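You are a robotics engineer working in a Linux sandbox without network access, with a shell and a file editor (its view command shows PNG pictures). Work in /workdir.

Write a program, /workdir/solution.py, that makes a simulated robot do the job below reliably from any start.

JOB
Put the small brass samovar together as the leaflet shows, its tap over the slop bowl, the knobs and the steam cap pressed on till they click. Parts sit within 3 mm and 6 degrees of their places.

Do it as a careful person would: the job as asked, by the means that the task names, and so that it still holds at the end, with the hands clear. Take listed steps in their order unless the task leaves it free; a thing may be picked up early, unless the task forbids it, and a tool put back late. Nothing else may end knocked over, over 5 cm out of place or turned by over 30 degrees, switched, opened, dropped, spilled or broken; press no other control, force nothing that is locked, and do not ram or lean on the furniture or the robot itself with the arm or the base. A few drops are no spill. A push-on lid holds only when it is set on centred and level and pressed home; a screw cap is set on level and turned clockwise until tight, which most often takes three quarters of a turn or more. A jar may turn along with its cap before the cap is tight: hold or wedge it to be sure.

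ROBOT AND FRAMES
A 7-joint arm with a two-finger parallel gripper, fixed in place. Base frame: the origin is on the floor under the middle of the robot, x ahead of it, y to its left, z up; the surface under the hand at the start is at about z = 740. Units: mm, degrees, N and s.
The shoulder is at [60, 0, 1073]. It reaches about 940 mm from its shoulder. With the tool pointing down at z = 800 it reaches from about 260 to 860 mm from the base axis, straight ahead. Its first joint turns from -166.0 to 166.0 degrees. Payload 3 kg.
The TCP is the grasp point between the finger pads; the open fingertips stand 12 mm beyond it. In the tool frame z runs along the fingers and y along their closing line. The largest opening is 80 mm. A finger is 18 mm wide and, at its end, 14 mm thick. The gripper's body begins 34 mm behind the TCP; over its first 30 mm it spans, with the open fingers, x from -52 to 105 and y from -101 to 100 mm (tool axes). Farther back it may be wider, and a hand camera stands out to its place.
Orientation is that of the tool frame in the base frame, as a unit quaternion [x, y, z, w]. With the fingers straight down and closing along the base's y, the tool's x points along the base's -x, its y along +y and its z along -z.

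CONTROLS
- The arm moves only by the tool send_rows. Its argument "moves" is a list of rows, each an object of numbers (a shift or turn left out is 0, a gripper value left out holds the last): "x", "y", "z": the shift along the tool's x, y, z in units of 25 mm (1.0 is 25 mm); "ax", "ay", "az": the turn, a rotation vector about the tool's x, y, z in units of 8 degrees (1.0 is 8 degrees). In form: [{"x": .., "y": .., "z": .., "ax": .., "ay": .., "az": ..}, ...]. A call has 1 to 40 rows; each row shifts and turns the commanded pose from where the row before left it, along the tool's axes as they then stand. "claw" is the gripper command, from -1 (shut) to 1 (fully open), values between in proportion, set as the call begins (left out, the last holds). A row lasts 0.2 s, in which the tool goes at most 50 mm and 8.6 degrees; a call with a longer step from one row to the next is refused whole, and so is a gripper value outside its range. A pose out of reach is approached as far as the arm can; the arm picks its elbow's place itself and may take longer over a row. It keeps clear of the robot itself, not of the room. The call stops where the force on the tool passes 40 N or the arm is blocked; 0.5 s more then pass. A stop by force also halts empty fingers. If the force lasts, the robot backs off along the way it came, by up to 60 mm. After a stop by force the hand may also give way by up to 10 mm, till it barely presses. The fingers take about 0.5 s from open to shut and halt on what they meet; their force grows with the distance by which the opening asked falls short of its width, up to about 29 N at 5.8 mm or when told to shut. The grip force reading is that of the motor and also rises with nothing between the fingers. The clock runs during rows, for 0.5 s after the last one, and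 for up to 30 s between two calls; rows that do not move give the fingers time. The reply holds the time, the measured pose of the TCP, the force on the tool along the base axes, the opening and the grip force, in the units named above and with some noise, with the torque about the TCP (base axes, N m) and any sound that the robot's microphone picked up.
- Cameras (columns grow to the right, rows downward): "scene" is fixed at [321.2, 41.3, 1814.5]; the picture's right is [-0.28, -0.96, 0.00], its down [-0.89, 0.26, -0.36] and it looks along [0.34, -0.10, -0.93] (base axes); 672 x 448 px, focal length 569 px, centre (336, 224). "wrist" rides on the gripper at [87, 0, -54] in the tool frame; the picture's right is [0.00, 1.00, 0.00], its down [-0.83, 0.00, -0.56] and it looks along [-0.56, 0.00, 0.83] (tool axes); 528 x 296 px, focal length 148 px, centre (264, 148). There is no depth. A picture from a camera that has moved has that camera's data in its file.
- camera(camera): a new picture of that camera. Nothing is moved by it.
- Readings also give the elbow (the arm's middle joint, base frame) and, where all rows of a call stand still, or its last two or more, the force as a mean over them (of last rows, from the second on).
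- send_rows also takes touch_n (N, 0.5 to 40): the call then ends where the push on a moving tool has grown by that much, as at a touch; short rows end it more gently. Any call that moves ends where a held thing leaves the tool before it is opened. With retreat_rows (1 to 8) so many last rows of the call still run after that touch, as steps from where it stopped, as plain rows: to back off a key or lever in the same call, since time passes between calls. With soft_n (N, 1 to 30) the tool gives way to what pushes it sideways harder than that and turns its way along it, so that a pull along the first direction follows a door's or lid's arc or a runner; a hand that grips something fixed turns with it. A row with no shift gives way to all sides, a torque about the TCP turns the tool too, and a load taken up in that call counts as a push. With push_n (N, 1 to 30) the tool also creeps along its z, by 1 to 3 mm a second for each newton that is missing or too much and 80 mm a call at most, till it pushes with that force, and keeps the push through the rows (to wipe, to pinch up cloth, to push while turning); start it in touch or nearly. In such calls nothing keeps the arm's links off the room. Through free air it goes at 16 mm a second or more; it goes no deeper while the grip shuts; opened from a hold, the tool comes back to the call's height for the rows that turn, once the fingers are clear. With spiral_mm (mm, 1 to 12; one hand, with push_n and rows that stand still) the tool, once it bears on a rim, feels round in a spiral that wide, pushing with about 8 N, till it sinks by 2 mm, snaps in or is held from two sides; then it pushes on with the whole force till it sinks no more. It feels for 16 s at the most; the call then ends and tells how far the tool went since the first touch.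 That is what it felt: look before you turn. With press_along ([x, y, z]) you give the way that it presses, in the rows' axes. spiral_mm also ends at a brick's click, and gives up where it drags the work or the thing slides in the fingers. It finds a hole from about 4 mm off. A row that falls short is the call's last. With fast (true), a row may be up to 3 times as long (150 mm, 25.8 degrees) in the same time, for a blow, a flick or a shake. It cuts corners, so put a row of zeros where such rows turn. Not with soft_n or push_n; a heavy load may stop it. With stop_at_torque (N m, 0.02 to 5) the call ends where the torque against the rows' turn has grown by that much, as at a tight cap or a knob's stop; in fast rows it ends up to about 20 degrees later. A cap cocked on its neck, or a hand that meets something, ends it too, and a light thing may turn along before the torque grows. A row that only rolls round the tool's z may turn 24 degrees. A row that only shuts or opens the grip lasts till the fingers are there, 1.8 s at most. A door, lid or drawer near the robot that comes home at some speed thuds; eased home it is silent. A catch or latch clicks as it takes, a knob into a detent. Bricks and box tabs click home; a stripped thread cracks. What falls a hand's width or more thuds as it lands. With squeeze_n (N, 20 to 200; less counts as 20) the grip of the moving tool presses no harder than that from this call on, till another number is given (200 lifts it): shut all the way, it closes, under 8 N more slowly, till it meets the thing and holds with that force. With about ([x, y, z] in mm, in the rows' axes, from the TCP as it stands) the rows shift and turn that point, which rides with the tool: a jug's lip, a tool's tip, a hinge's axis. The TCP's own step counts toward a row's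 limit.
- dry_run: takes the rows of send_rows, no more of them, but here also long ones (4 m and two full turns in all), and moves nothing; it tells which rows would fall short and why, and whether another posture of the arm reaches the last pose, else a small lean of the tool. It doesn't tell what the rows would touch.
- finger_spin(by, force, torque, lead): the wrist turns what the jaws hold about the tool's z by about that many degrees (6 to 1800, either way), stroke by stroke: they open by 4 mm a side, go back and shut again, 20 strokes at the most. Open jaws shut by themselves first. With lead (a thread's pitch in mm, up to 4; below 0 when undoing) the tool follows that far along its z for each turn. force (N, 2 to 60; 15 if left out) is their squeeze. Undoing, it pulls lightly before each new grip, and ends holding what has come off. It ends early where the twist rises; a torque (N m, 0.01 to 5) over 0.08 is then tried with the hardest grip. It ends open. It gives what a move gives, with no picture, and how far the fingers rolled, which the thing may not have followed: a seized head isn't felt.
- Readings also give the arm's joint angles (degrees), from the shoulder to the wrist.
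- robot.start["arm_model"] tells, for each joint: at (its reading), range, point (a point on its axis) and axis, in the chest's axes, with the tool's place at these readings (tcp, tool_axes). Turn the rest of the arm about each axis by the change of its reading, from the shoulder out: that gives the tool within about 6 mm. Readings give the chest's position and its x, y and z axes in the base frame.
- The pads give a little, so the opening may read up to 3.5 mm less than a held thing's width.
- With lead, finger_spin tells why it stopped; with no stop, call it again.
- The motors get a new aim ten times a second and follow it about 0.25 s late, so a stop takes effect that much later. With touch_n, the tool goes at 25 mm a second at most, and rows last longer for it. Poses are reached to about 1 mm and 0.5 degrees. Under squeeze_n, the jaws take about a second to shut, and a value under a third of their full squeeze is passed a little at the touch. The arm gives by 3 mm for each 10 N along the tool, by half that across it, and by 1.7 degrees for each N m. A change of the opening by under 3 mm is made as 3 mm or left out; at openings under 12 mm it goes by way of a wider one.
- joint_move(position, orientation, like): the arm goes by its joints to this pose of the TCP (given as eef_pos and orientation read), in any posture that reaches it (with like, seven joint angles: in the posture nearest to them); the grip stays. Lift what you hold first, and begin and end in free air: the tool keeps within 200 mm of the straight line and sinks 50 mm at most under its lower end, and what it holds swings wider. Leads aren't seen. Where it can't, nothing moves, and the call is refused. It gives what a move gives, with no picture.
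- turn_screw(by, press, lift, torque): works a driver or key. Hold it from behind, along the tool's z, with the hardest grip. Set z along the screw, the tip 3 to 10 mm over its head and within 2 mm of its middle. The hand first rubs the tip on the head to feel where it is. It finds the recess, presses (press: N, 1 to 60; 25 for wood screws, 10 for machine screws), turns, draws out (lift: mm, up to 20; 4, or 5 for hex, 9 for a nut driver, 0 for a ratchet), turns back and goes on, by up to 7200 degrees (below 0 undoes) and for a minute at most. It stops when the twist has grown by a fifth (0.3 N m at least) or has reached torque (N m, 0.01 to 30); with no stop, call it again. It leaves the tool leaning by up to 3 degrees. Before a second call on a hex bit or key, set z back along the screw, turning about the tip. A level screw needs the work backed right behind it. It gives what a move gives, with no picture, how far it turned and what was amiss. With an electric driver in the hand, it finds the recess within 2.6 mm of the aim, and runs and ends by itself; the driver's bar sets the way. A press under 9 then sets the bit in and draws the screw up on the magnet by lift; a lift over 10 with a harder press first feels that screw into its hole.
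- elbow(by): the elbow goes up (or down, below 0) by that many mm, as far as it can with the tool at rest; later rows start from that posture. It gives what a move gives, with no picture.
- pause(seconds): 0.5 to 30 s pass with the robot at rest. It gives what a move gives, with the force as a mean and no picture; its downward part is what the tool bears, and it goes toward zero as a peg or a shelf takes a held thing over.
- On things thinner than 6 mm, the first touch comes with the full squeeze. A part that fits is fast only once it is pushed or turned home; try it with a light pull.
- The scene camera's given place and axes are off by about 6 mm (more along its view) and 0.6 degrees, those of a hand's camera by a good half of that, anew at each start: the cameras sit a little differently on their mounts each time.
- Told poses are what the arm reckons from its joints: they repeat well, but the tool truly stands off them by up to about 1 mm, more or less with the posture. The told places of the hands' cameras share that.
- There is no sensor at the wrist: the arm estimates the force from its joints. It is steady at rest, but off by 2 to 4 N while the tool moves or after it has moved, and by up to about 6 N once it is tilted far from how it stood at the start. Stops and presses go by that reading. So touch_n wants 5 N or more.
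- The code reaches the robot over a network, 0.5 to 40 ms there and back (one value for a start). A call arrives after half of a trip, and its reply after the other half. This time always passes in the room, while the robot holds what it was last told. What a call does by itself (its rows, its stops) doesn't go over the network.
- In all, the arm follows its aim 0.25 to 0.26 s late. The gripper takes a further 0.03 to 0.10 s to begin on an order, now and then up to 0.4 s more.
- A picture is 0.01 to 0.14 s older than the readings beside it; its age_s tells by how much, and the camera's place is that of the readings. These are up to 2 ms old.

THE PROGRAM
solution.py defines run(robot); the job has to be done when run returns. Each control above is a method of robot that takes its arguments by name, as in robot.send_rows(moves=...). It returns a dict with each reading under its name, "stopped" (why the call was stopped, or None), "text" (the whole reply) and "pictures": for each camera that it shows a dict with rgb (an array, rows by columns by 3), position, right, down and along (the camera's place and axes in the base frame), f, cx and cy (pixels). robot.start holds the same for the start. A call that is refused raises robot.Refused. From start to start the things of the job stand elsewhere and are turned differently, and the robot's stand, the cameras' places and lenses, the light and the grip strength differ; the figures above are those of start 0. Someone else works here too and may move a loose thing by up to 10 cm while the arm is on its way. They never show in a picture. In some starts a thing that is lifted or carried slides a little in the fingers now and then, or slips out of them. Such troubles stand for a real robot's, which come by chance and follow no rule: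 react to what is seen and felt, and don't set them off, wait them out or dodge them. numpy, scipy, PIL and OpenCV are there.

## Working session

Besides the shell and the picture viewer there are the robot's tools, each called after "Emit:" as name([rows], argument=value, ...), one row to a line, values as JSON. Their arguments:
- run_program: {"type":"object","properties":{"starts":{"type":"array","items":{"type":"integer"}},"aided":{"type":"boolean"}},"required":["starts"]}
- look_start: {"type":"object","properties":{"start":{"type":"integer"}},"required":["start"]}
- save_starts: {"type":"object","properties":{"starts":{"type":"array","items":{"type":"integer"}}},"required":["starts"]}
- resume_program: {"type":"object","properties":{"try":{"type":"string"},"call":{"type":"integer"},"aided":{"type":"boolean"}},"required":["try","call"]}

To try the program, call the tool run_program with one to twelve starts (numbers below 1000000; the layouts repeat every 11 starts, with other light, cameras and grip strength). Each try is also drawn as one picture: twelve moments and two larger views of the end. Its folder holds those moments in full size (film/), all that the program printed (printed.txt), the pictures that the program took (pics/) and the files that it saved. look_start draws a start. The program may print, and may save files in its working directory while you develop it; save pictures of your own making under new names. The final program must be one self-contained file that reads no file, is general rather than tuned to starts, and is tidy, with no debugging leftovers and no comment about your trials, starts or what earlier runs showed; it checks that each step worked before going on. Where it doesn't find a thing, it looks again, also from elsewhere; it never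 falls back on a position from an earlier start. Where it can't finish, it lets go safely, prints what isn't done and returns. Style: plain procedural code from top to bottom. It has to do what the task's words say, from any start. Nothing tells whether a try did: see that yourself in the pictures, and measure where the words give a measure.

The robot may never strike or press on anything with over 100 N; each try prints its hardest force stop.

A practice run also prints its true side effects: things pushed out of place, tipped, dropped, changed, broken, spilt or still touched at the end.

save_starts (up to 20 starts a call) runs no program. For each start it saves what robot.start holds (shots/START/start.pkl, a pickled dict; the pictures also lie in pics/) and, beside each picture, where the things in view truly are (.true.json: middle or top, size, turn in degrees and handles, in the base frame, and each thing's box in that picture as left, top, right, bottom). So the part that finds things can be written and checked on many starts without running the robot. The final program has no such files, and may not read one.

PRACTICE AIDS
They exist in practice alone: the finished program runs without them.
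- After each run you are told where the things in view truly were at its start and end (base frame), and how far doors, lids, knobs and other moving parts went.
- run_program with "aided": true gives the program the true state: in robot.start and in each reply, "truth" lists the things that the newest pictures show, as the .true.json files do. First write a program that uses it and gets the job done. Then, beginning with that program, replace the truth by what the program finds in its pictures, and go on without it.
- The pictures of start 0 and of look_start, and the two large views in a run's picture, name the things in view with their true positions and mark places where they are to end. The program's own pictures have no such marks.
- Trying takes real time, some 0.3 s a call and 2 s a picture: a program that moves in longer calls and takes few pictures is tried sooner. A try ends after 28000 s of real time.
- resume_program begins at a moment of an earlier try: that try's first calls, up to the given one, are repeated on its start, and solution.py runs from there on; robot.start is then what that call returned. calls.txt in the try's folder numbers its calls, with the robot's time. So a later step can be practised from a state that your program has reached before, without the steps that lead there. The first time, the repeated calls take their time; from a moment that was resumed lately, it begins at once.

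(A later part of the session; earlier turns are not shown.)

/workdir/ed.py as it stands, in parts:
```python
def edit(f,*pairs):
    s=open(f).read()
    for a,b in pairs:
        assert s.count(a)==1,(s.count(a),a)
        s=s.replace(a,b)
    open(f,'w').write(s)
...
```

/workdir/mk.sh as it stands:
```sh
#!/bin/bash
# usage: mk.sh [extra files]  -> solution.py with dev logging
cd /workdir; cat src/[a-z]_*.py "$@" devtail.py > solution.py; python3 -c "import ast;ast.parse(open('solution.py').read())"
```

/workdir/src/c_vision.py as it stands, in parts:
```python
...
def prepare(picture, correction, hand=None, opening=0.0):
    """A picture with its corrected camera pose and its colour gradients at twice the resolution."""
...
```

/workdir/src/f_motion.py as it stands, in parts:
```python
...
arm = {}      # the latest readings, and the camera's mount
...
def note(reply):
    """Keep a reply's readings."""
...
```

```bash
cd /workdir; cat src/e_find.py src/f_motion.py
```

```text
# ---------------------------------------------------------------- finding parts on the table

WORK_AREA = np.array([(300, -600), (945, 600)])


def ramp(values, low, high):
    return np.clip((values - low) / (high - low), 0, 1)


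def tints(rgb):
    """Each pixel's redness, blueness and brightness, on scales on which a shadow changes the last alone."""
    logs = np.log(cv2.GaussianBlur(rgb, (0, 0), 0.7) + 0.02)
    return np.dstack([logs[..., 0] - logs[..., 1], logs[..., 2] - logs[..., 1], logs[..., 1]])


def table_tint(view):
    pixels = tints(view["rgb"]).reshape(-1, 3)
    greenest = np.median(pixels[pixels[:, 0] < np.percentile(pixels[:, 0], 40)], axis=0)
    return np.median(pixels[(abs(pixels - greenest)[:, :2] < 0.08).all(axis=1)], axis=0)


def add_colours(view, table):
    """Add to a view how much each pixel looks like any thing and like each material, and which pixels count."""
    red, blue, light = (tints(view["rgb"]) - table).transpose(2, 0, 1)
    thing = np.maximum(ramp(np.hypot(red, 0.7 * blue), 0.08, 0.18), ramp(-light, 0.9, 1.3))
    view.update(thing=thing, brass=thing * ramp(-blue - 0.35 * red, 0.0, 0.12), copper=ramp(red + 0.4 * blue, 0.25, 0.4),
                dark=thing * ramp(-light, 0.3, 0.6) * ramp(blue, -0.3, -0.15),
                white=thing * ramp(blue, -0.05, 0.03) * ramp(light, -0.8, -0.1))
    view["wood"] = view["copper"]
    ground = onto_plane(view, np.dstack(np.indices(thing.shape)[::-1]), TABLE)
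    gripper = hidden(view, ground.reshape(-1, 3), []).reshape(thing.shape)
    view["clear"] = ~grown(gripper, 2)
    view["work"] = ((ground[..., :2] > WORK_AREA[0]) & (ground[..., :2] < WORK_AREA[1])).all(axis=2)
    view["pale"] = thing * ramp(light, -0.6, -0.2)
    view["thing"] = np.where(view["work"], thing, np.maximum(view["brass"], view["copper"]))


def grown(mask, radius):
    return cv2.dilate(mask.astype(np.uint8), cv2.getStructuringElement(cv2.MORPH_ELLIPSE, (2 * radius + 1,) * 2)) > 0


def silhouette(view, name, where):
    """The pixels that a part covers, and the share of the part that is inside the picture."""
    pixel = np.linalg.norm(view["camera"][:3, 3] - where[:3, 3]) / view["f"]
    pixels = project(view, carry(where, SURFACES[name][::int(np.clip(pixel ** 2 / 1.5, 1, 3))]))
    inside = in_frame(view, pixels, 0)
    mask = np.zeros(view["rgb"].shape[:2], np.uint8)
    columns, rows = np.round(pixels[inside]).astype(int).T
    mask[rows, columns] = 1
    return cv2.morphologyEx(mask, cv2.MORPH_CLOSE, np.ones((3 if pixel > 0.9 else 5,) * 2)) > 0, inside.mean()


def unexplained(view, things):
    """The pixels that neither the gripper nor any of the known things accounts for."""
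    free = view["clear"].copy()
    for name, where in things:
        covered = grown(silhouette(view, name, where)[0], 2)
        if name == "stand":
            covered &= ~grown(cv2.blur(view["dark"] + view["white"] * (view["brass"] < 0.1), (3, 3)) > 0.7, 2)
        free &= ~covered
    return free


def overlap(view, free, name, where):
    """How well a part's silhouette matches the picture in shape and colour, and how much of it could be judged."""
    mask, inside = silhouette(view, name, where)
    seen = mask & free
    if seen.sum() < 12:
        return 0.0, 0.0
    around = grown(mask, int(np.clip(np.sqrt(mask.sum()) / 4, 2, 8))) & ~mask & free
    shape = view["thing"][seen].sum() / (seen.sum() + view["thing"][around].sum())
    colour = min(1.0, view[MODELS[name][0]["colour"]][seen].mean() / 0.4)
    return shape * colour, inside * seen.sum() / mask.sum()


def resting(name, tilt, turn=0.0):
    """The pose of a part that lies on the table at the origin, tilted so far from upright."""
    tilted = pose(yaw=turn, pitch=tilt)
    points = carry(tilted, SURFACES[name])
    return pose((0, 0, TABLE - points[:, 2].min())) @ tilted


def slide_onto(view, free, name, where, pixel):
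    """Shift a part over the table to where its silhouette best covers the patch round a pixel."""
    middle = carry(where, SURFACES[name].mean(axis=0))
    where = pose(onto_plane(view, pixel, middle[2]) - middle) @ where
    evidence = ((view["thing"] - 0.5) * free).astype(np.float32)
    for _ in range(2):
        mask = silhouette(view, name, where)[0]
        if not mask.any():
            break
        x, y, width, height = cv2.boundingRect(mask.astype(np.uint8))
        span = int(max(width, height) / 3) + 2
        window = np.pad(evidence, span)[y:y + height + 2 * span, x:x + width + 2 * span]
        fit = cv2.matchTemplate(window, mask[y:y + height, x:x + width].astype(np.float32), cv2.TM_CCORR)
        middle = carry(where, SURFACES[name].mean(axis=0))
        target = project(view, middle) + cv2.minMaxLoc(cv2.GaussianBlur(fit, (3, 3), 0))[3] - span
        where = pose(onto_plane(view, target, middle[2]) - middle) @ where
    return where


def patches(view, free):
    """The middle and the pixels of each unexplained patch in a view."""
    marked = (view["thing"] > 0.5) & free & view["work"]
    count, labels, sizes, middles = cv2.connectedComponentsWithStats(marked.astype(np.uint8))
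    return [(middles[k], labels == k) for k in range(1, count) if sizes[k, cv2.CC_STAT_AREA] >= 16]


def best_turn(views, name, where, others=(), turns=range(0, 360, 6)):
    """Turn a part about its axis to where the edges of its tap, spout, pins or bow match the pictures best."""
    scores = []
    for turn in turns:
        turned, score = where @ pose(yaw=turn), 0.0
        for view in views:
            points, tangents, _ = visible_edges(view, name, turned, others, first=1)
            if len(points):
                pixels, normals = pixels_and_normals(view, turned, points, tangents)
                shift, strength = nearest_edges(view, pixels, normals, 2.0)
                score += (np.sqrt(np.minimum(strength, 0.25)) * np.exp(-(shift / 1.5) ** 2) - 0.12).sum()
        scores.append(score)
    return where @ pose(yaw=turns[int(np.argmax(scores))])


def best_views(views, frees, name, where):
    """The numbers of up to three views that show most of a part from nearest by."""
    distances = [np.linalg.norm(view["camera"][:3, 3] - where[:3, 3]) for view in views]
    shares = np.array([overlap(view, free, name, where)[1] for view, free in zip(views, frees)])
    return [k for k in np.argsort(-shares ** 2 / np.square(distances))[:3] if shares[k] > 0.4]


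def rate(views, frees, name, where, others=()):
    """Fit a candidate to the views that show it best. Gives a score from 0 to 1 and the fitted pose."""
    best = best_views(views, frees, name, where)
    if not best:
        return 0.0, where
    edges = 0.45
    if name != "key block":
        turning = 6.0 * (name not in ROUND or 5 < tilt_of(where) < 175)
        where, edges = refine([views[k] for k in best], name, where, (4, 4, 0, 0, 0, turning), others,
                              pose(carry(where, SURFACES[name].mean(axis=0))), reach=3.5)
    shapes, shares = np.array([overlap(views[k], frees[k], name, where) for k in best]).T
    return np.average(shapes, weights=shares + 1e-6) * np.sqrt(min(edges / 0.5, 1.2)), where


def candidates(views, frees, name, stances, others=(), tries=2):
    """Scored poses for a part: the best of its stances at each unexplained patch of its colour and size."""
    size = np.ptp(SURFACES[name], axis=0).max()
    spots = [(np.linalg.norm(onto_plane(view, middle, TABLE) - view["camera"][:3, 3]), k, middle, mask)
             for k, (view, free) in enumerate(zip(views, frees)) for middle, mask in patches(view, free)]
    found = []
    for distance, k, middle, mask in sorted(spots, key=lambda spot: spot[0]):
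        view, free = views[k], frees[k]
        across = np.sqrt(mask.sum()) * distance / view["f"]
        if not 0.25 < across / size < 2.2 or view[MODELS[name][0]["colour"]][mask].mean() < 0.2:
            continue
        if any(score > 0.45 and mask[silhouette(view, name, where)[0]].sum() > 0.5 * mask.sum() for score, where in found):
            continue
        tried = [slide_onto(view, free, name, stance, middle) for stance in stances]
        shapes = [np.prod(np.power(overlap(view, free, name, where), (1, 0.25))) for where in tried]
        found += [rate(views, frees, name, tried[j], others) for j in np.argsort(shapes)[::-1][:tries] if shapes[j] > 0.45]
    found.sort(key=lambda entry: -entry[0])
    if found and name in ("body", "teapot") and tilt_of(found[0][1]) < 5:
        near = [views[k] for k in best_views(views, frees, name, found[0][1])]
        found[0] = rate(views, frees, name, best_turn(near, name, found[0][1], others), others)
    return found


def upright_stances(name):
    turns = {"stand": range(0, 360, 15), "body": range(0, 360, 60), "teapot": range(0, 180, 45), "key block": range(0, 90, 10)}
    return [resting(name, 0, turn) for turn in turns.get(name, [0])]


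def find_upright(views, wanted, things, least):
    """Look for the wanted parts, standing upright. Gives those that score enough as (name, pose) pairs."""
    wanted, found = list(wanted), []
    frees = [unexplained(view, things) for view in views]
    offers = [(score, name, where) for name in sorted(set(wanted))
              for score, where in candidates(views, frees, name, upright_stances(name), things)]
    for score, name, where in sorted(offers, key=lambda offer: -offer[0]):
        if score > least and name in wanted and not any(clash((name, where), other) for other in things + found):
            wanted.remove(name)
            found.append((name, where))
    return found


def clash(first, second):
    """Whether two things would stand in the same place on the table."""
    radii = [MODELS[name][0]["section"][:, 0].max() for name, _ in (first, second)]
    return np.linalg.norm(first[1][:2, 3] - second[1][:2, 3]) < 0.7 * sum(radii)


# ---------------------------------------------------------------- moving the hand
# The hand's frame is the tool's, turned so that z is up and the camera is behind when the fingers point down.

TOOL = np.diag([-1.0, 1.0, -1.0, 1.0])
SHOULDER = np.array([60.0, 0.0, 1073.0])

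arm = {}      # the latest readings, and the camera's mount
room = {}     # the table's tint, and where the leaflet stands
world = {}    # the pose of every part that has been found
built = []    # the parts that sit in their places


def bearing_of(position):
    return np.degrees(np.arctan2(position[1] - SHOULDER[1], position[0] - SHOULDER[0]))


def raised(matrix, height):
    return pose((0, 0, height)) @ matrix


def at_height(matrix, height):
    return raised(matrix, height - matrix[2, 3])


def apart(first, second):
    return np.linalg.norm(first[:3, 3] - second[:3, 3])


def note(reply):
    """Keep a reply's readings."""
    hand = np.eye(4)
    hand[:3, :3] = Rotation.from_quat(reply["orientation"]).as_matrix()
    hand[:3, 3] = reply["eef_pos"]
    sounds = " ".join(line for line in reply["text"].splitlines() if line.startswith("heard"))
    arm.update(hand=hand @ TOOL, opening=reply["grip_width"], push=reply["force"][2], joints=reply["joint angles"],
               clicked=arm.get("clicked", False) or "snap" in sounds or "click" in sounds)


def coordinates(hand):
    """A hand pose as position, lean (a rotation vector) and yaw, with the yaw counted the way the wrist turns."""
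    axis = np.array([-hand[1, 2], hand[0, 2], 0.0])
    lean = Rotation.from_rotvec(axis * tilt_of(hand) / max(np.linalg.norm(axis), 1e-9), degrees=True)
    middle = bearing_of(hand[:3, 3]) + 45
    yaw = yaw_of(lean.inv().as_matrix() @ hand[:3, :3])
    return np.array([*hand[:3, 3], *lean.as_rotvec(degrees=True), middle + wrapped(yaw - middle)])


def between(first, last, step):
    """Hand poses on the straight way from one pose to another, at most step mm and 8 degrees apart."""
    start, change = coordinates(first), coordinates(last) - coordinates(first)
    count = int(max(np.linalg.norm(change[:3]) / step, (np.linalg.norm(change[3:6]) + abs(change[6])) / 8)) + 1
    return [twist(here[:6]) @ pose(yaw=here[6]) for here in np.linspace(start, start + change, count + 1)[1:]]


def move(robot, *waypoints, step=40.0, **options):
    """Go through the waypoints in straight lines, halting at each. Tells whether the hand got to the last."""
    rows, last = [], arm["hand"]
    for waypoint in waypoints:
        for following in between(last, waypoint, step):
            delta = TOOL @ inverse(last) @ following @ TOOL
            numbers = [*delta[:3, 3] / 25, *Rotation.from_matrix(delta[:3, :3]).as_rotvec(degrees=True) / 8]
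            rows.append(dict(zip(("x", "y", "z", "ax", "ay", "az"), map(float, numbers))))
            last = following
        rows += [{"x": 0.0}] * (2 if step > 10 else 0)
    for first in range(0, len(rows), 40):
        reply = robot.send_rows(moves=rows[first:first + 40], **options)
        note(reply)
        if reply["stopped"]:
            return False
    return apart(arm["hand"], last) < 6


def settle(robot, goal):
    """Go a short way to a pose and take out what the arm's play leaves over."""
    for step in (8.0, 2.0, 2.0):
        if not move(robot, goal, step=step) or apart(arm["hand"], goal) < 0.3:
            break
    return apart(arm["hand"], goal) < 2


def claw(width):
    return float(np.clip(width / 40 - 1, -1, 1))


def set_fingers(robot, width):
    note(robot.send_rows(moves=[{"x": 0.0}] * 3, claw=claw(width)))


def raise_elbow(robot):
    """Bring the elbow back up if turning the wrist has swung it to one side."""
    if abs(arm["joints"][2]) > 15:
        try:
            note(robot.elbow(by=150))
        except robot.Refused:
            pass


def look(robot):
    reply = robot.camera(camera="wrist")
    note(reply)
    view = prepare(reply["pictures"]["wrist"], arm["mount"], arm["hand"], arm["opening"])
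    if "tint" in room:
        add_colours(view, room["tint"])
    return view
```

```bash
cd /workdir; cat src/g_plan.py src/h_job.py devtail.py
```

```text
# ---------------------------------------------------------------- keeping clear of things

MAP_CORNER, MAP_SHAPE, MAP_CELL = np.array([100.0, -800.0]), (550, 800), 2.0


def box(xs, ys, zs, spacing=5.0):
    """Points on the faces of a box."""
    axes = [np.linspace(*span, int((span[1] - span[0]) / spacing) + 2) for span in (xs, ys, zs)]
    points = np.stack(np.meshgrid(*axes), axis=-1).reshape(-1, 3)
    return points[((points == points.min(axis=0)) | (points == points.max(axis=0))).any(axis=1)]


def disc(radius, height, spacing=7.0):
    points = np.mgrid[-radius:radius + 1:spacing, -radius:radius + 1:spacing, height:height + 1].reshape(3, -1).T
    return points[np.hypot(points[:, 0], points[:, 1]) <= radius]


FINGER = np.vstack([box((-9, 9), (0, 14.5), (-12, 5), 4), box((-9, 9), (2, 20), (5, 13), 4),
                    box((-9, 9), (2, 26.5), (13, 34))])
PALM = np.vstack([box((-16, 16), (-100, 100), (34, 38)), box((-32, 32), (-102, 102), (40, 100), 7),
                  box((32, 52), (-50, 50), (46, 100), 7), box((-105, -32), (-50, 50), (38, 80), 7),
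                  disc(65, 100)])


def hand_points(opening):
    finger = FINGER + (0, opening / 2, 0)
    return np.vstack([finger, finger * (1, -1, 1), PALM])


def everything_but(*names):
    return [(name, where) for name, where in world.items() if name not in names]


def cells(points):
    return tuple(np.clip(np.round((points[:, :2] - MAP_CORNER) / MAP_CELL), 0, np.subtract(MAP_SHAPE, 1)).astype(int).T)


def find_backdrop(views):
    """The heights of a map that holds the leaflet alone, as a steep slope that rises from its foot."""
    ground = np.dstack([*(np.indices(MAP_SHAPE) * MAP_CELL + MAP_CORNER[:, None, None]), np.full(MAP_SHAPE, TABLE)])
    covered, seen = np.ones(MAP_SHAPE, bool), np.zeros(MAP_SHAPE, bool)
    for view in views:
        pixels = project(view, ground)
        shown = in_frame(view, pixels) & (sample(np.float32(unexplained(view, everything_but())), pixels) > 0.9)
        covered &= ~shown | (sample(np.float32(view["pale"]), pixels) > 0.5)
        seen |= shown
    large = cv2.morphologyEx(np.uint8(covered & seen & (ground[..., 0] > 800)), cv2.MORPH_OPEN, np.ones((5, 40)))
    behind = np.maximum.accumulate(large, axis=0).cumsum(axis=0) * MAP_CELL
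    return np.float32(TABLE + np.where(behind > 0, np.minimum(15 + 3.5 * behind, 350), 0))


def height_map(things, margin):
    """How high things stand over each cell of the table, with each widened by a margin."""
    heights = room["backdrop"].copy()
    for name, where in things:
        points = carry(where, SURFACES[name]).astype(np.float32)
        np.maximum.at(heights, cells(points), points[:, 2])
    return cv2.dilate(heights, cv2.getStructuringElement(cv2.MORPH_ELLIPSE, (2 * int(margin / MAP_CELL) + 1,) * 2))


def clearance(heights, hand, points):
    """How far the hand could sink before one of the points, which ride with it, meets something."""
    placed = carry(hand, points)
    return (placed[:, 2] - heights[cells(placed)]).min()


def stretch(hand):
    """How far the wrist is from the shoulder with the hand at this pose."""
    flange = carry(hand, (0, 0, 210)) - SHOULDER
    along = flange @ hand[:3, 2]
    return np.hypot(np.sqrt(max(flange @ flange - along ** 2, 0)) - 88, along)


def reachable(hand):
    return 250 < stretch(hand) < 710 and abs(coordinates(hand)[6] - bearing_of(hand[:3, 3]) - 45) < 150


def awkwardness(hand, points, maps, lift):
    """The cost of working at a hand pose, coming from lift mm above it. Infinite where that can't be done."""
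    if not (reachable(hand) and reachable(raised(hand, lift))):
        return np.inf
    placed = carry(hand, points)
    tight, wide = (heights[cells(placed)] for heights in maps)
    if (placed[:, 2] - tight).min() < 0.5:
        return np.inf
    crowding = ramp(-(placed[:, 2] - wide)[wide > TABLE].min(initial=8), -8, 4)
    turn = wrapped(yaw_of(hand) - bearing_of(hand[:3, 3])) / 90
    return 2.5 * crowding + 0.6 * turn ** 2 + tilt_of(hand) / 12 + 1.5 * ramp(stretch(hand), 694, 710)


def route(goal, points, heights, gap):
    """Waypoints to a goal: level legs, each no higher than it takes to clear what is under it by the gap."""
    start = arm["hand"]

    def level(first, last):
        way = [first, *between(first, last, 14.0)]
        return max(hand[2, 3] - clearance(heights, hand, points) for hand in way) + gap

    def length(first, last):
        return np.linalg.norm(first[:2, 3] - last[:2, 3])

    direct = max(level(start, goal), min(start[2, 3], goal[2, 3]))
    best = ((length(start, goal) - 60) * (direct - TABLE), [at_height(start, direct), at_height(goal, direct)])
    if length(start, goal) > 150 and direct > start[2, 3] + 40:
        for angle in range(90, 271, 30):
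            for distance in (150, 210):
                via = pose(carry(pose(yaw=angle), (distance, 0, 0))) @ goal
                low, high = level(start, via), max(level(via, goal), min(start[2, 3], goal[2, 3]))
                cost = length(start, via) * (low - TABLE) + distance * (high - TABLE)
                waypoints = [at_height(start, low), at_height(via, low), at_height(via, high), at_height(goal, high)]
                if cost < best[0] and all(reachable(waypoint) for waypoint in waypoints[1:]):
                    best = (cost, waypoints)
    waypoints = [start, *best[1], goal]
    return [last for first, last in zip(waypoints, waypoints[1:]) if apart(first, last) > 1 or last is goal]


def travel(robot, goal, load=None, **options):
    """Take the hand to a pose, clear of everything. The load is the held part's name and its pose in the hand."""
    if load is None:
        points, heights = hand_points(80), height_map(everything_but(), 12)
        top = max(hand[2, 3] - clearance(heights, hand, points) + 20 for hand in between(arm["hand"], goal, 14.0))
        top = max(top, arm["hand"][2, 3], goal[2, 3])
        return move(robot, at_height(arm["hand"], top), at_height(goal, top), goal, **options)
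    points = np.vstack([hand_points(arm["opening"]), carry(load[1], SURFACES[load[0]][::5])])
    return move(robot, *route(goal, points, height_map(everything_but(load[0]), 14), 18), step=30.0, **options)


# ---------------------------------------------------------------- the job

# How a part is held: the height of the grasp over its foot, the opening before, in and after the hold, and the
# turns of the hand against the part that its shape allows. Body and ring are held from inside.
Grip = namedtuple("Grip", "height before width after turns")
ANY = range(0, 360, 15)
GRIPS = {
    "ash cup": Grip(23, 56, 34.8, 48, ANY), "slop bowl": Grip(22, 78, 57, 70, ANY), "collar": Grip(38, 79, 58.5, 72, ANY),
    "grate": Grip(20, 32, 11.3, 18, ANY), "body": Grip(91, 56, 73.8, 60, ANY), "key": Grip(43, 46, 26.7, 38, (0, 180)),
    "tube": Grip(128, 60, 37.8, 50, ANY), "ring": Grip(22, 50, 67.5, 55, ANY),
    "lid": Grip(27, 62, 48, 58, [turn for turn in range(0, 360, 5) if 25 <= turn % 90 <= 65]),
    "steam cap": Grip(15, 36, 14.7, 24, ANY), "knob": Grip(19, 38, 17.3, 27, ANY), "second knob": Grip(19, 38, 17.3, 27, ANY),
    "crown": Grip(36, 79, 58, 72, ANY), "teapot": Grip(60, 66, 47, 62, (60, 75, 90, 105, 120, 240, 255, 270, 285, 300)),
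    "sieve": Grip(43, 66, 44, 60, ANY), "china lid": Grip(28, 36, 13.6, 30, ANY)}

# Where a part goes, in the leaflet's order: the part that centres it, its place in that part's frame,
# the height of its foot over the table, and how deep it goes in.
Seat = namedtuple("Seat", "guide offset height depth")
SEATS = {
    "ash cup": Seat("stand", (0, 0), 16, 10), "slop bowl": Seat("stand", BOWL_RING, 4.5, 4),
    "collar": Seat("stand", (0, 0), 16, 22), "grate": Seat("collar", (0, 0), 45, 15), "body": Seat("collar", (0, 0), 50, 18),
    "key": Seat("body", TAP, 76, 21), "tube": Seat("body", (0, 0), 53, 20), "ring": Seat("body", (0, 0), 139, 7),
    "lid": Seat("ring", (0, 0), 150, 40), "steam cap": Seat("lid", VENT, 161.5, 9), "knob": Seat("lid", PINS[0], 161.5, 10),
    "second knob": Seat("lid", PINS[1], 161.5, 10), "crown": Seat("tube", (0, 0), 176, 14),
    "teapot": Seat("crown", (0, 0), 206, 10), "sieve": Seat("teapot", (0, 0), 232, 30), "china lid": Seat("sieve", (0, 0), 265, 7)}
PRESSED = ("steam cap", "knob", "second knob")
LOOKOUTS = [(560, -280), (560, 0), (560, 280), (770, 280), (780, 0), (770, -280)]


def top_of(name, where):
    return carry(where, SURFACES[name])[:, 2].max()


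def level(where, height=None):
    return pose((*where[:2, 3], where[2, 3] if height is None else height), yaw_of(where))


def seat_of(name):
    seat = SEATS[name]
    yaw = yaw_of(world["body" if name == "key" else "stand"])
    return pose((*carry(world[seat.guide], (*seat.offset, 0))[:2], TABLE + seat.height), yaw)


def survey(robot):
    """Look over the table, find how the camera sits on the hand, and find every part."""
    views = []
    for x, y in LOOKOUTS:
        move(robot, pose((x, y, TABLE + 230)), claw=1.0)
        views.append(look(robot))
    arm["mount"] = fit_mount(views, rough_mount(views[:3]))
    room["tint"] = table_tint(views[1])
    for view in views:
        add_colours(view, room["tint"])
    for least in (0.65, 0.55, 0.45):
        wanted = [name for name in MODELS if name not in world and name != "key"]
        world.update(find_upright(views, wanted, everything_but(), least))
        if least == 0.65 or len(wanted) > 5:
            arm["mount"] = fit_mount(views, arm["mount"], everything_but("key block"))
    if "key block" in world:
        world["key"] = raised(world["key block"], 6)
    room["backdrop"] = find_backdrop(views)


def search_for(robot, name):
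    """Find a part that isn't where it was: look round its last place, then all over the table."""
    last = world.pop(name, None)
    spots = [] if last is None else [last[:2, 3] + offset for offset in ((10, 0), (-40, 90), (-40, -90))]
    views = []
    for x, y in spots + LOOKOUTS:
        spot = pose((x, y, TABLE + 190), bearing_of((x, y)) / 2)
        while stretch(spot) > 690:
            spot[:2, 3] *= 0.98
        points, heights = hand_points(80), height_map(everything_but(), 12)
        travel(robot, raised(spot, max(0, 25 - clearance(heights, spot, points))), claw=1.0)
        views = views[-3:] + [look(robot)]
        if len(views) < 2:
            continue
        frees = [unexplained(view, everything_but()) for view in views]
        found = candidates(views, frees, name, upright_stances(name), everything_but())
        say('search', name, [(round(s, 2), P(w)) for s, w in found[:3]])
        if found and found[0][0] > 0.55:
            world[name] = found[0][1]
            return True
    return False


def sight(views, name):
    """Fit a loose part to close views. Tells whether it is there."""
    others, where = everything_but(name), world[name]
    if name in ("lid", "key", "body", "teapot") and len(views) == 1:
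        where = refine(views, name, search(views[0], name, where, 6, others=others), (2, 2, 0, 0, 0, 0), others)[0]
        where = best_turn(views, name, where, others, range(0, 180 if name == "key" else 360, 4))
    else:
        where = search(views[-1], name, where, 6 if len(views) == 1 else 2, others=others)
    where, match = refine(views, name, where, (2, 2, 0, 0, 0, 3 * (name not in ROUND)), others)
    shape = overlap(views[-1], views[-1]["clear"], name, where)[0]
    say('sight', name, P(where), 'match %.2f shape %.2f' % (match, shape), ERR(name, where))
    if match < 0.2 or shape < 0.4:
        return False
    world[name] = where
    return True


def plan(name):
    """The best hand pose for taking a part, and the turn about the vertical with which it is then set in its seat."""
    grip, where, seat = GRIPS[name], world[name], seat_of(name)
    maps = [height_map(everything_but(name), margin) for margin in (4, 14)]
    seat_maps = [height_map([thing for thing in everything_but(name, SEATS[name].guide)], margin) for margin in (2, 10)]
    taking, leaving = hand_points(grip.before), hand_points(grip.after)
    spins = ANY if name in ROUND else (0, 180) if name == "key" else (0,)
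    best = (np.inf, None, None)
    for pitch in (0, 4, 8, 12, 16, 20, 24, 28, 32, 38, 44, 50, -8, -16, -24, -32, -40):
        if abs(pitch) / 6 > best[0]:
            continue
        holds = {turn: pose((0, 0, grip.height), turn, pitch) for turn in grip.turns}
        placing = {turn % 360: None for turn in np.add.outer(list(grip.turns), list(spins)).ravel()}
        for turn in placing:
            placing[turn] = awkwardness(seat @ pose((0, 0, grip.height + 2), turn, pitch), leaving, seat_maps, SEATS[name].depth + 45)
        for turn, hold in holds.items():
            spin = min(spins, key=lambda spin: placing[(turn + spin) % 360])
            cost = awkwardness(where @ hold, taking, maps, 70) + placing[(turn + spin) % 360]
            if cost < best[0]:
                best = (cost, hold, spin)
    say('plan', name, 'cost %.2f' % best[0], best[1] is not None and (P(where @ best[1]), best[2]))
    return best[1:]


def holding(name):
    return abs(arm["opening"] - GRIPS[name].width) < 4.5


def pick_up(robot, name):
    """Take a part. Gives its pose in the hand and the turn for setting it down, or None."""
    grip = GRIPS[name]
    hold, spin = plan(name)
    if hold is None:
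        return None
    over = top_of(name, world[name]) + 24 - (world[name] @ hold)[2, 3]
    travel(robot, raised(world[name] @ hold, over + 45), claw=claw(grip.before))
    raise_elbow(robot)
    far = look(robot)
    planned = world[name]
    if not sight([far], name):
        search_for(robot, name)
        return None
    if abs(wrapped(yaw_of(world[name]) - yaw_of(planned))) > 8:
        hold, spin = plan(name)
        if hold is None:
            return None
        move(robot, raised(world[name] @ hold, over + 45))
    move(robot, raised(world[name] @ hold, over), step=15.0)
    planned = world[name]
    if not sight([far, look(robot)], name) or apart(planned, world[name]) > 3:
        return None
    goal = world[name] @ hold
    settle(robot, raised(goal, over - 6))
    move(robot, goal, step=4.0, touch_n=9)
    if arm["hand"][2, 3] < goal[2, 3] + 3:
        settle(robot, goal)
        set_fingers(robot, 80 if grip.before < grip.width else 0)
        if holding(name):
            where, match = refine([look(robot)], name, world[name], (1, 1, 0, 0, 0, name not in ROUND), everything_but(name))
            in_hand = inverse(arm["hand"]) @ where
            say('gripped', name, arm["opening"], 'match %.2f' % match, vec(in_hand @ hold), ERR(name, where))
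            return in_hand, spin
        set_fingers(robot, grip.before)
    move(robot, raised(arm["hand"], over), step=10.0)
    return None


def follow_stack(views, name, names):
    """Fit the named parts of the samovar to the views and move the whole samovar with them."""
    pivot = level(world[names[-1]])
    things = [(part, world[part]) for part in names]
    motion, match = shift_onto_edges(views, things, (1, 1, 0, 0, 0, 0.7 * any(part not in ROUND for part in names)), pivot, everything_but(*names), 3)
    say('stack', names, vec(inverse(pivot) @ motion @ pivot), 'match %.2f' % match)
    if match < 0.17:
        return False
    for part in names:
        world[part] = motion @ world[part]
    return True


def lower(robot, goal, depth):
    """Lower the held part into its seat, trying again a little to each side if it lands on the rim."""
    for dx, dy in ((0, 0), (1.2, 0), (-1.2, 0), (0, 1.2), (0, -1.2), (1.8, 1.8), (-1.8, 1.8), (-1.8, -1.8), (1.8, -1.8)):
        aim = pose((dx, dy, 0)) @ goal
        settle(robot, raised(aim, depth + 3))
        move(robot, raised(aim, -0.5), step=2.5, touch_n=8)
        short = arm["hand"][2, 3] - goal[2, 3]
        say('lowered', (dx, dy), 'short %.1f' % short, 'off', (arm["hand"] - aim)[:2, 3], arm["push"])
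        if short < 2.5 or arm["clicked"]:
            return True
        move(robot, raised(arm["hand"], depth + 5 - short), step=5.0)
    return False


def press(robot, goal):
    """Press straight down, a little harder each time, till the part clicks."""
    for _ in range(12):
        if arm["clicked"] or arm["push"] > 30 or arm["hand"][2, 3] < goal[2, 3] - 3:
            break
        move(robot, at_height(goal, arm["hand"][2, 3] - 1.6), step=2.0)
    say('pressed', arm["clicked"], arm["push"], (arm["hand"] - goal)[:3, 3])
    move(robot, at_height(goal, arm["hand"][2, 3] + 0.3 * max(arm["push"], 0)), step=3.0)


def put_in_place(robot, name, in_hand, spin):
    """Carry the held part to its seat and set it in. Tells whether it got there."""
    grip, seat = GRIPS[name], SEATS[name]
    arm["clicked"] = False
    move(robot, raised(arm["hand"], 25 if name == "key" else 10), step=6.0)
    goal = seat_of(name) @ pose(yaw=spin) @ inverse(in_hand)
    if holding(name):
        travel(robot, raised(goal, seat.depth + 14), (name, in_hand))
        raise_elbow(robot)
    if not holding(name):
        say('DROPPED', name)
        world[name] = level(arm["hand"] @ in_hand, TABLE)
        search_for(robot, name)
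        return False
    view = look(robot)
    where, match = refine([view], name, arm["hand"] @ in_hand, (1, 0.3, 1, 0.5, 2, name not in ROUND), everything_but(name), arm["hand"], 3.5)
    say('held', name, vec(inverse(arm["hand"]) @ where @ inverse(in_hand)), 'match %.2f' % match)
    world[name] = where
    in_hand = inverse(arm["hand"]) @ where
    follow_stack([view], name, [seat.guide])
    target = seat_of(name) @ pose(yaw=spin)
    goal = target @ inverse(in_hand)
    if name in PRESSED:
        seated = lower(robot, raised(goal, 3.5), seat.depth - 3.5)
        if seated:
            press(robot, goal)
    else:
        seated = lower(robot, goal, seat.depth)
    world[name] = arm["hand"] @ in_hand
    set_fingers(robot, grip.after)
    move(robot, at_height(arm["hand"], top_of(name, target) + 22), step=6.0)
    if name in PRESSED and seated and not arm["clicked"]:
        set_fingers(robot, 0)
        on_top = pose((*target[:2, 3], top_of(name, target) + 12), yaw_of(goal))
        settle(robot, raised(on_top, 8))
        move(robot, on_top, step=2.0, touch_n=8)
        press(robot, on_top)
    move(robot, at_height(arm["hand"], top_of(name, target) + 45), step=12.0, claw=1.0 if name not in PRESSED else claw(50))
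    view = look(robot)
    where, match = refine([view], name, target, (1.5, 1.5, 0, 0, 0, 2 * (name not in ROUND)), everything_but(name))
    free, match2 = refine([view], name, where, (2, 2, 2, 2, 2, 0), everything_but(name))
    say('placed', name, vec(inverse(target) @ where), 'match %.2f' % match, 'free', vec(inverse(where) @ free), '%.2f' % match2, ERR(name, where))
    world[name] = where
    return seated


def run(robot):
    arm["mount"] = np.eye(4)
    note(robot.start)
    survey(robot)
    say('survey', vec(arm["mount"]), [(name, ERR(name, where)) for name, where in world.items()])
    for name in SEATS:
        for attempt in range(6):
            if name not in world and not search_for(robot, name):
                continue
            taken = pick_up(robot, name)
            if taken and put_in_place(robot, name, *taken):
                built.append(name)
                break
        else:
            print("Not done:", ", ".join(part for part in SEATS if part not in built))
            break
    travel(robot, pose((450, 0, TABLE + 330)), claw=1.0)

# ---------------------------------------------------------------- development logging
import pickle, time, sys, traceback
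np.set_printoptions(precision=1, suppress=True, linewidth=170)
LOG = []; TRUTH = {}; CALLS = [0]; LAST = ['']
NAMES={'stand':'samovar stand','slop bowl':'slop bowl','ash cup':'ash cup','collar':'draught collar','grate':'fire grate','body':'samovar body','tube':'fire tube','key':'tap key','ring':'rim ring','lid':'brass lid','crown':'samovar crown','teapot':'flowered teapot','sieve':'leaf sieve','china lid':'china lid','knob':'lid knob','second knob':'lid knob','steam cap':'steam cap'}
OUT = open('trace.txt', 'w')
def say(*a): print(f'[{CALLS[0]}]', *a, file=OUT, flush=True)
def P(T): return f'{T[:3,3]} yaw {yaw_of(T):.0f} tilt {tilt_of(T):.0f}'
def vec(M): return np.array([*M[:3,3],*Rotation.from_matrix(M[:3,:3]).as_rotvec(degrees=True)])
def ERR(n, T):
    ts = TRUTH.get(NAMES.get(n), [])
    if not ts: return ''
    U = min((pose((*t['centre'][:2],t['foot_top_z'][0]),t['yaw']+90)@pose(({'stand':36.3,'body':26}.get(n,0),0,0)) for t in ts), key=lambda U: apart(U, T))
    return f"err {(T-U)[:3,3]}" + ('' if n in ROUND else f' {wrapped(yaw_of(T)-yaw_of(U)):.1f}')
class Logged:
    def __init__(s, robot): s.r = robot; s.Refused = robot.Refused; s.start = robot.start; s.keep(robot.start)
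    def keep(s, r):
        t = r.get('truth')
        if t:
            t = t['things'] if isinstance(t, dict) else t
            for n in {x['name'] for x in t}: TRUTH[n] = [x for x in t if x['name'] == n]
    def __getattr__(s, name):
        f = getattr(s.r, name)
        def call(**kw):
            r = f(**kw); CALLS[0] += 1; s.keep(r)
            who = '/'.join(fr.name for fr in traceback.extract_stack()[:-1] if fr.name not in ('run', '<module>', 'move', 'look') and fr.filename == call.__code__.co_filename)
            if name == 'camera':
                p = dict(r['pictures'][kw['camera']]); p['rgb'] = cv2.imencode('.png', np.asarray(p['rgb'], np.uint8))[1]; note(r)
                p.update(cam=kw['camera'], hand=arm['hand'], opening=arm['opening'], tag=who, call=CALLS[0], truth=r.get('truth'), mount=arm.get('mount'), world=dict(world), built=list(built), tint=room.get('tint'))
                LOG.append(p); print(f'   [{CALLS[0]}] picture {len(LOG)-1} {who}', file=OUT)
            elif name != 'dry_run':
                extra = [l for l in r['text'].split('\n') if not l.startswith(('time', 'eef_pos', 'orientation', 'force', 'wrist_torque', 'grip_width', 'finger_force', 'joint angles', 'elbow', 'chest', 'joints allow', 'stops so far', 'stopped in', 'mean force')) and l.strip()]
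                print(f"   [{CALLS[0]}] {who} {name[:5]}", {k: round(v, 2) for k, v in kw.items() if k not in ('moves', 'position', 'orientation', 'like')} or '', 't', r['time'], r['eef_pos'], 'F', r['force'], 'w', r['grip_width'], 'q', [round(x) for x in r['joint angles']], ('STOP ' + r['stopped'][:90]) if r['stopped'] else '', extra or '', file=OUT, flush=True)
            return r
        return call
_run = run
def run(robot):
    t = time.process_time()
    try: _run(Logged(robot))
    except Exception:
        say(traceback.format_exc()); raise
    finally:
        pickle.dump(LOG, open('log.pkl', 'wb')); pickle.dump(room, open('room.pkl', 'wb')); say('END built', len(built), 'pictures', len(LOG), 'cpu', round(time.process_time() - t))
```

```bash
cd /workdir; cat dev.py ed.py ml.py; python3 - <<'E'
from ed import *
edit('src/f_motion.py',('''    reply = robot.camera(camera="wrist")
    note(reply)
    view = prepare(reply["pictures"]["wrist"], arm["mount"], arm["hand"], arm["opening"])''','''    view = prepare(robot.camera(camera="wrist")["pictures"]["wrist"], arm["mount"], arm["hand"], arm["opening"])'''))
edit('devtail.py',("[1]; note(r)","[1]"))
E
./mk.sh; git add -A src devtail.py dev.py >/dev/null; git commit -qm wip; echo ok
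```

```text
import pickle,glob,sys,time,json,re
for _f in sorted(glob.glob('/workdir/src/[a-z]_*.py')): exec(compile(open(_f).read(),_f,'exec'))
FLIP=np.diag([-1.,1,-1,1])
def loadlog(run):
    return pickle.load(open(glob.glob(f'/workdir/runs/{run:03d}_*')[0]+'/log.pkl','rb'))
def oldview(p,corr=np.eye(4)):
    H=np.eye(4); H[:3,:3]=Rotation.from_quat(p['quat']).as_matrix(); H[:3,3]=p['tcp']
    return prepare(p,corr,H@FLIP if p['cam']=='wrist' else None,p['width'])
def overlay(view,things,K=4,half=None,tag='',others=()):
    im=(255*np.clip(view['rgb'][:,:,::-1],0,1)**0.8).astype(np.uint8)
    im=cv2.resize(im,None,fx=K,fy=K,interpolation=cv2.INTER_CUBIC); allp=[]
    for n,T in things:
        P,t,o=visible_edges(view,n,T,[x for x in things if x[1] is not T]+list(others))
        if not len(P): continue
        px=project(view,carry(T,P)); allp.append(px)
        for q,oo in zip((px+.5)*K-.5,o): cv2.circle(im,(int(q[0]*16),int(q[1]*16)),14,(0,0,255) if oo else (255,80,0),-1,cv2.LINE_AA,4)
    if half:
        px=np.vstack(allp) if allp else view['centre'][None]; c=(px.min(0)+px.max(0))/2*K
        im=cv2.getRectSubPix(im,(2*half,2*half),(float(int(c[0])+.5),float(int(c[1])+.5)))
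    if view['f']<200: im=im[::-1,::-1].copy()
    cv2.putText(im,tag,(3,14),0,.5,(0,255,255),1)
    return im
def sheet(ims,cols,out='/workdir/pics/a.png'):
    ims=list(ims)
    while len(ims)%cols: ims.append(ims[0]*0)
    cv2.imwrite(out,np.vstack([np.hstack(ims[i:i+cols]) for i in range(0,len(ims),cols)]))
np.set_printoptions(precision=2,suppress=True,linewidth=170)
def view_of(p,corr=None):
    if 'hand' not in p: return oldview(p,np.eye(4) if corr is None else corr)
    q=dict(p); q['rgb']=cv2.imdecode(p['rgb'],1)
    if p['cam']!='wrist': return prepare(q,np.eye(4))
    return prepare(q,p['mount'] if corr is None else corr,p['hand'],p['opening'])
def load15(s):
    return pickle.load(open(f'/workdir/runs/015_start{s}/log.pkl','rb'))
NAMES={'stand':'samovar stand','slop bowl':'slop bowl','ash cup':'ash cup','collar':'draught collar','grate':'fire grate','body':'samovar body','tube':'fire tube','key':'tap key','ring':'rim ring','lid':'brass lid','crown':'samovar crown','teapot':'flowered teapot','sieve':'leaf sieve','china lid':'china lid','knob':'lid knob','steam cap':'steam cap'}
BACK={v:k for k,v in NAMES.items()}
def things_of(t):
    if not t: return []
    return t['things'] if isinstance(t,dict) else t
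def tpose(t):
    n=BACK.get(t['name']); T=pose((*t['centre'][:2],t['foot_top_z'][0]),t['yaw']+90)
    return T@pose(({'stand':36.3,'body':26}.get(n,0),0,0))
def raw(p,g=.8):
    im=cv2.imdecode(p['rgb'],1)[:,:,::-1]
    if p['cam']=='wrist': im=im[::-1,::-1]
    return np.ascontiguousarray((255*(im/255.)**g).astype(np.uint8))
from scipy.optimize import least_squares
NOM=np.array([[0,.83,.56,-86.61],[1,0,0,-.1],[0,.56,-.83,54.41],[0,0,0,1.]])
def vec(M): return np.array([*M[:3,3],*Rotation.from_matrix(M[:3,:3]).as_rotvec(degrees=True)])
def say(*a): print(*a)
def P(T): return f'{T[:3,3]} yaw {yaw_of(T):.0f} tilt {tilt_of(T):.0f}'
def ERR(*a): return ''
def edit(f,*pairs):
    s=open(f).read()
    for a,b in pairs:
        assert s.count(a)==1,(s.count(a),a)
        s=s.replace(a,b)
    open(f,'w').write(s)
def swap(f,name,new):
    import re
    s=open(f).read(); m=re.search(r'^def '+name+r'\(.*?(?=^\S|\Z)',s.replace('\ndef '+name+'(','\ndef '+name+'('),re.S|re.M)
    a=s.index('def '+name+'('); m=re.search(r'\n\n\n|\Z',s[a:]); s=s[:a]+new.strip('\n')+s[a+m.start():]
    open(f,'w').write(s if s.endswith('\n') else s+'\n')
import sys,cv2,numpy as np,pickle,re,glob
# usage: ml.py run regex scale cols crop [out]
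L=pickle.load(open(glob.glob(f'/workdir/runs/{int(sys.argv[1]):03d}_*')[0]+'/log.pkl','rb')); sc=float(sys.argv[3]); cols=int(sys.argv[4]); crop=[int(x) for x in sys.argv[5].split(',')]
ims=[]
for i,p in enumerate(L):
    if not re.search(sys.argv[2],f"{i}:{p['tag']}"): continue
    rgb=np.array(p['rgb']); rgb=rgb if rgb.ndim==3 else cv2.imdecode(rgb,1)
    im=rgb[crop[1]:crop[3],crop[0]:crop[2],::-1]
    if p['cam']=='wrist': im=im[::-1,::-1]
    im=(255*(im/255.)**0.75).astype(np.uint8)
    im=cv2.resize(im,(int((crop[2]-crop[0])*sc),int((crop[3]-crop[1])*sc)),interpolation=cv2.INTER_CUBIC)
    cv2.putText(im,f"{i}:{p['tag']}",(3,14),0,.5,(0,255,255),1); ims.append(im)
while len(ims)%cols: ims.append(ims[0]*0)
cv2.imwrite(sys.argv[6] if len(sys.argv)>6 else 'pics/a.png',np.vstack([np.hstack(ims[i:i+cols]) for i in range(0,len(ims),cols)]))
okbash: git: command not found
bash: git: command not found
```

Emit:
run_program(starts=[4], aided=true)

```text
start 4: the program ran to its end; ended at 493 s after 364 calls; force stops 1, the hardest at 40 N; side effects: none; picture: runs/017_start4/film.png
truly, at the start (base frame, mm): samovar stand middle [713.0, 12.0, 753.0], turned -90.0 degrees; slop bowl middle [534.0, 45.0, 753.0], turned -121.0 degrees; ash cup middle [550.0, 252.0, 751.0], turned -117.0 degrees; draught collar middle [465.0, 249.0, 762.0], turned -129.0 degrees; fire grate middle [574.0, 439.0, 751.0], turned -67.0 degrees; samovar body middle [753.0, 223.0, 788.0], turned -85.0 degrees; fire tube middle [844.0, 363.0, 808.0], turned -93.0 degrees; tap key middle [534.0, -88.0, 772.0], turned -118.0 degrees; rim ring middle [840.0, -166.0, 748.0], turned -87.0 degrees; brass lid middle [834.0, -345.0, 753.0], turned -88.0 degrees; samovar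 crown middle [630.0, -126.0, 760.0], turned -60.0 degrees; flowered teapot middle [705.0, -258.0, 768.0], turned -87.0 degrees; leaf sieve middle [674.0, -432.0, 760.0], turned -105.0 degrees; china lid middle [532.0, -388.0, 754.0], turned -84.0 degrees; lid knob middle [628.0, -224.0, 751.0], turned -82.0 degrees; lid knob middle [484.0, -168.0, 751.0], turned -109.0 degrees
truly, at the end (base frame, mm): samovar stand middle [713.0, 12.0, 753.0], turned -90.0 degrees; slop bowl middle [646.0, 13.0, 757.0], turned -121.0 degrees; draught collar middle [750.0, 12.0, 778.0], turned -160.0 degrees; samovar body middle [725.0, 12.0, 838.0], turned -91.0 degrees; fire tube middle [751.0, 11.0, 861.0], turned -124.0 degrees; tap key middle [666.0, 13.0, 842.0], turned -93.0 degrees; rim ring middle [841.0, -165.0, 748.0], turned -87.0 degrees; brass lid middle [750.0, 11.0, 893.0], turned -96.0 degrees; samovar crown middle [630.0, -126.0, 760.0], turned -60.0 degrees; flowered teapot middle [705.0, -258.0, 768.0], turned -87.0 degrees; leaf sieve middle [674.0, -432.0, 760.0], turned -105.0 degrees; china lid middle [532.0, -388.0, 754.0], turned -84.0 degrees; lid knob middle [628.0, -224.0, 751.0], turned -82.0 degrees; lid knob middle [549.0, 64.0, 749.0], turned -180.0 degrees; steam cap middle [887.0, -7.0, 748.0], turned 159.0 degrees; key block middle [534.0, -88.0, 753.0], turned -118.0 degrees
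Not done: knob, second knob, crown, teapot, sieve, china lid
```

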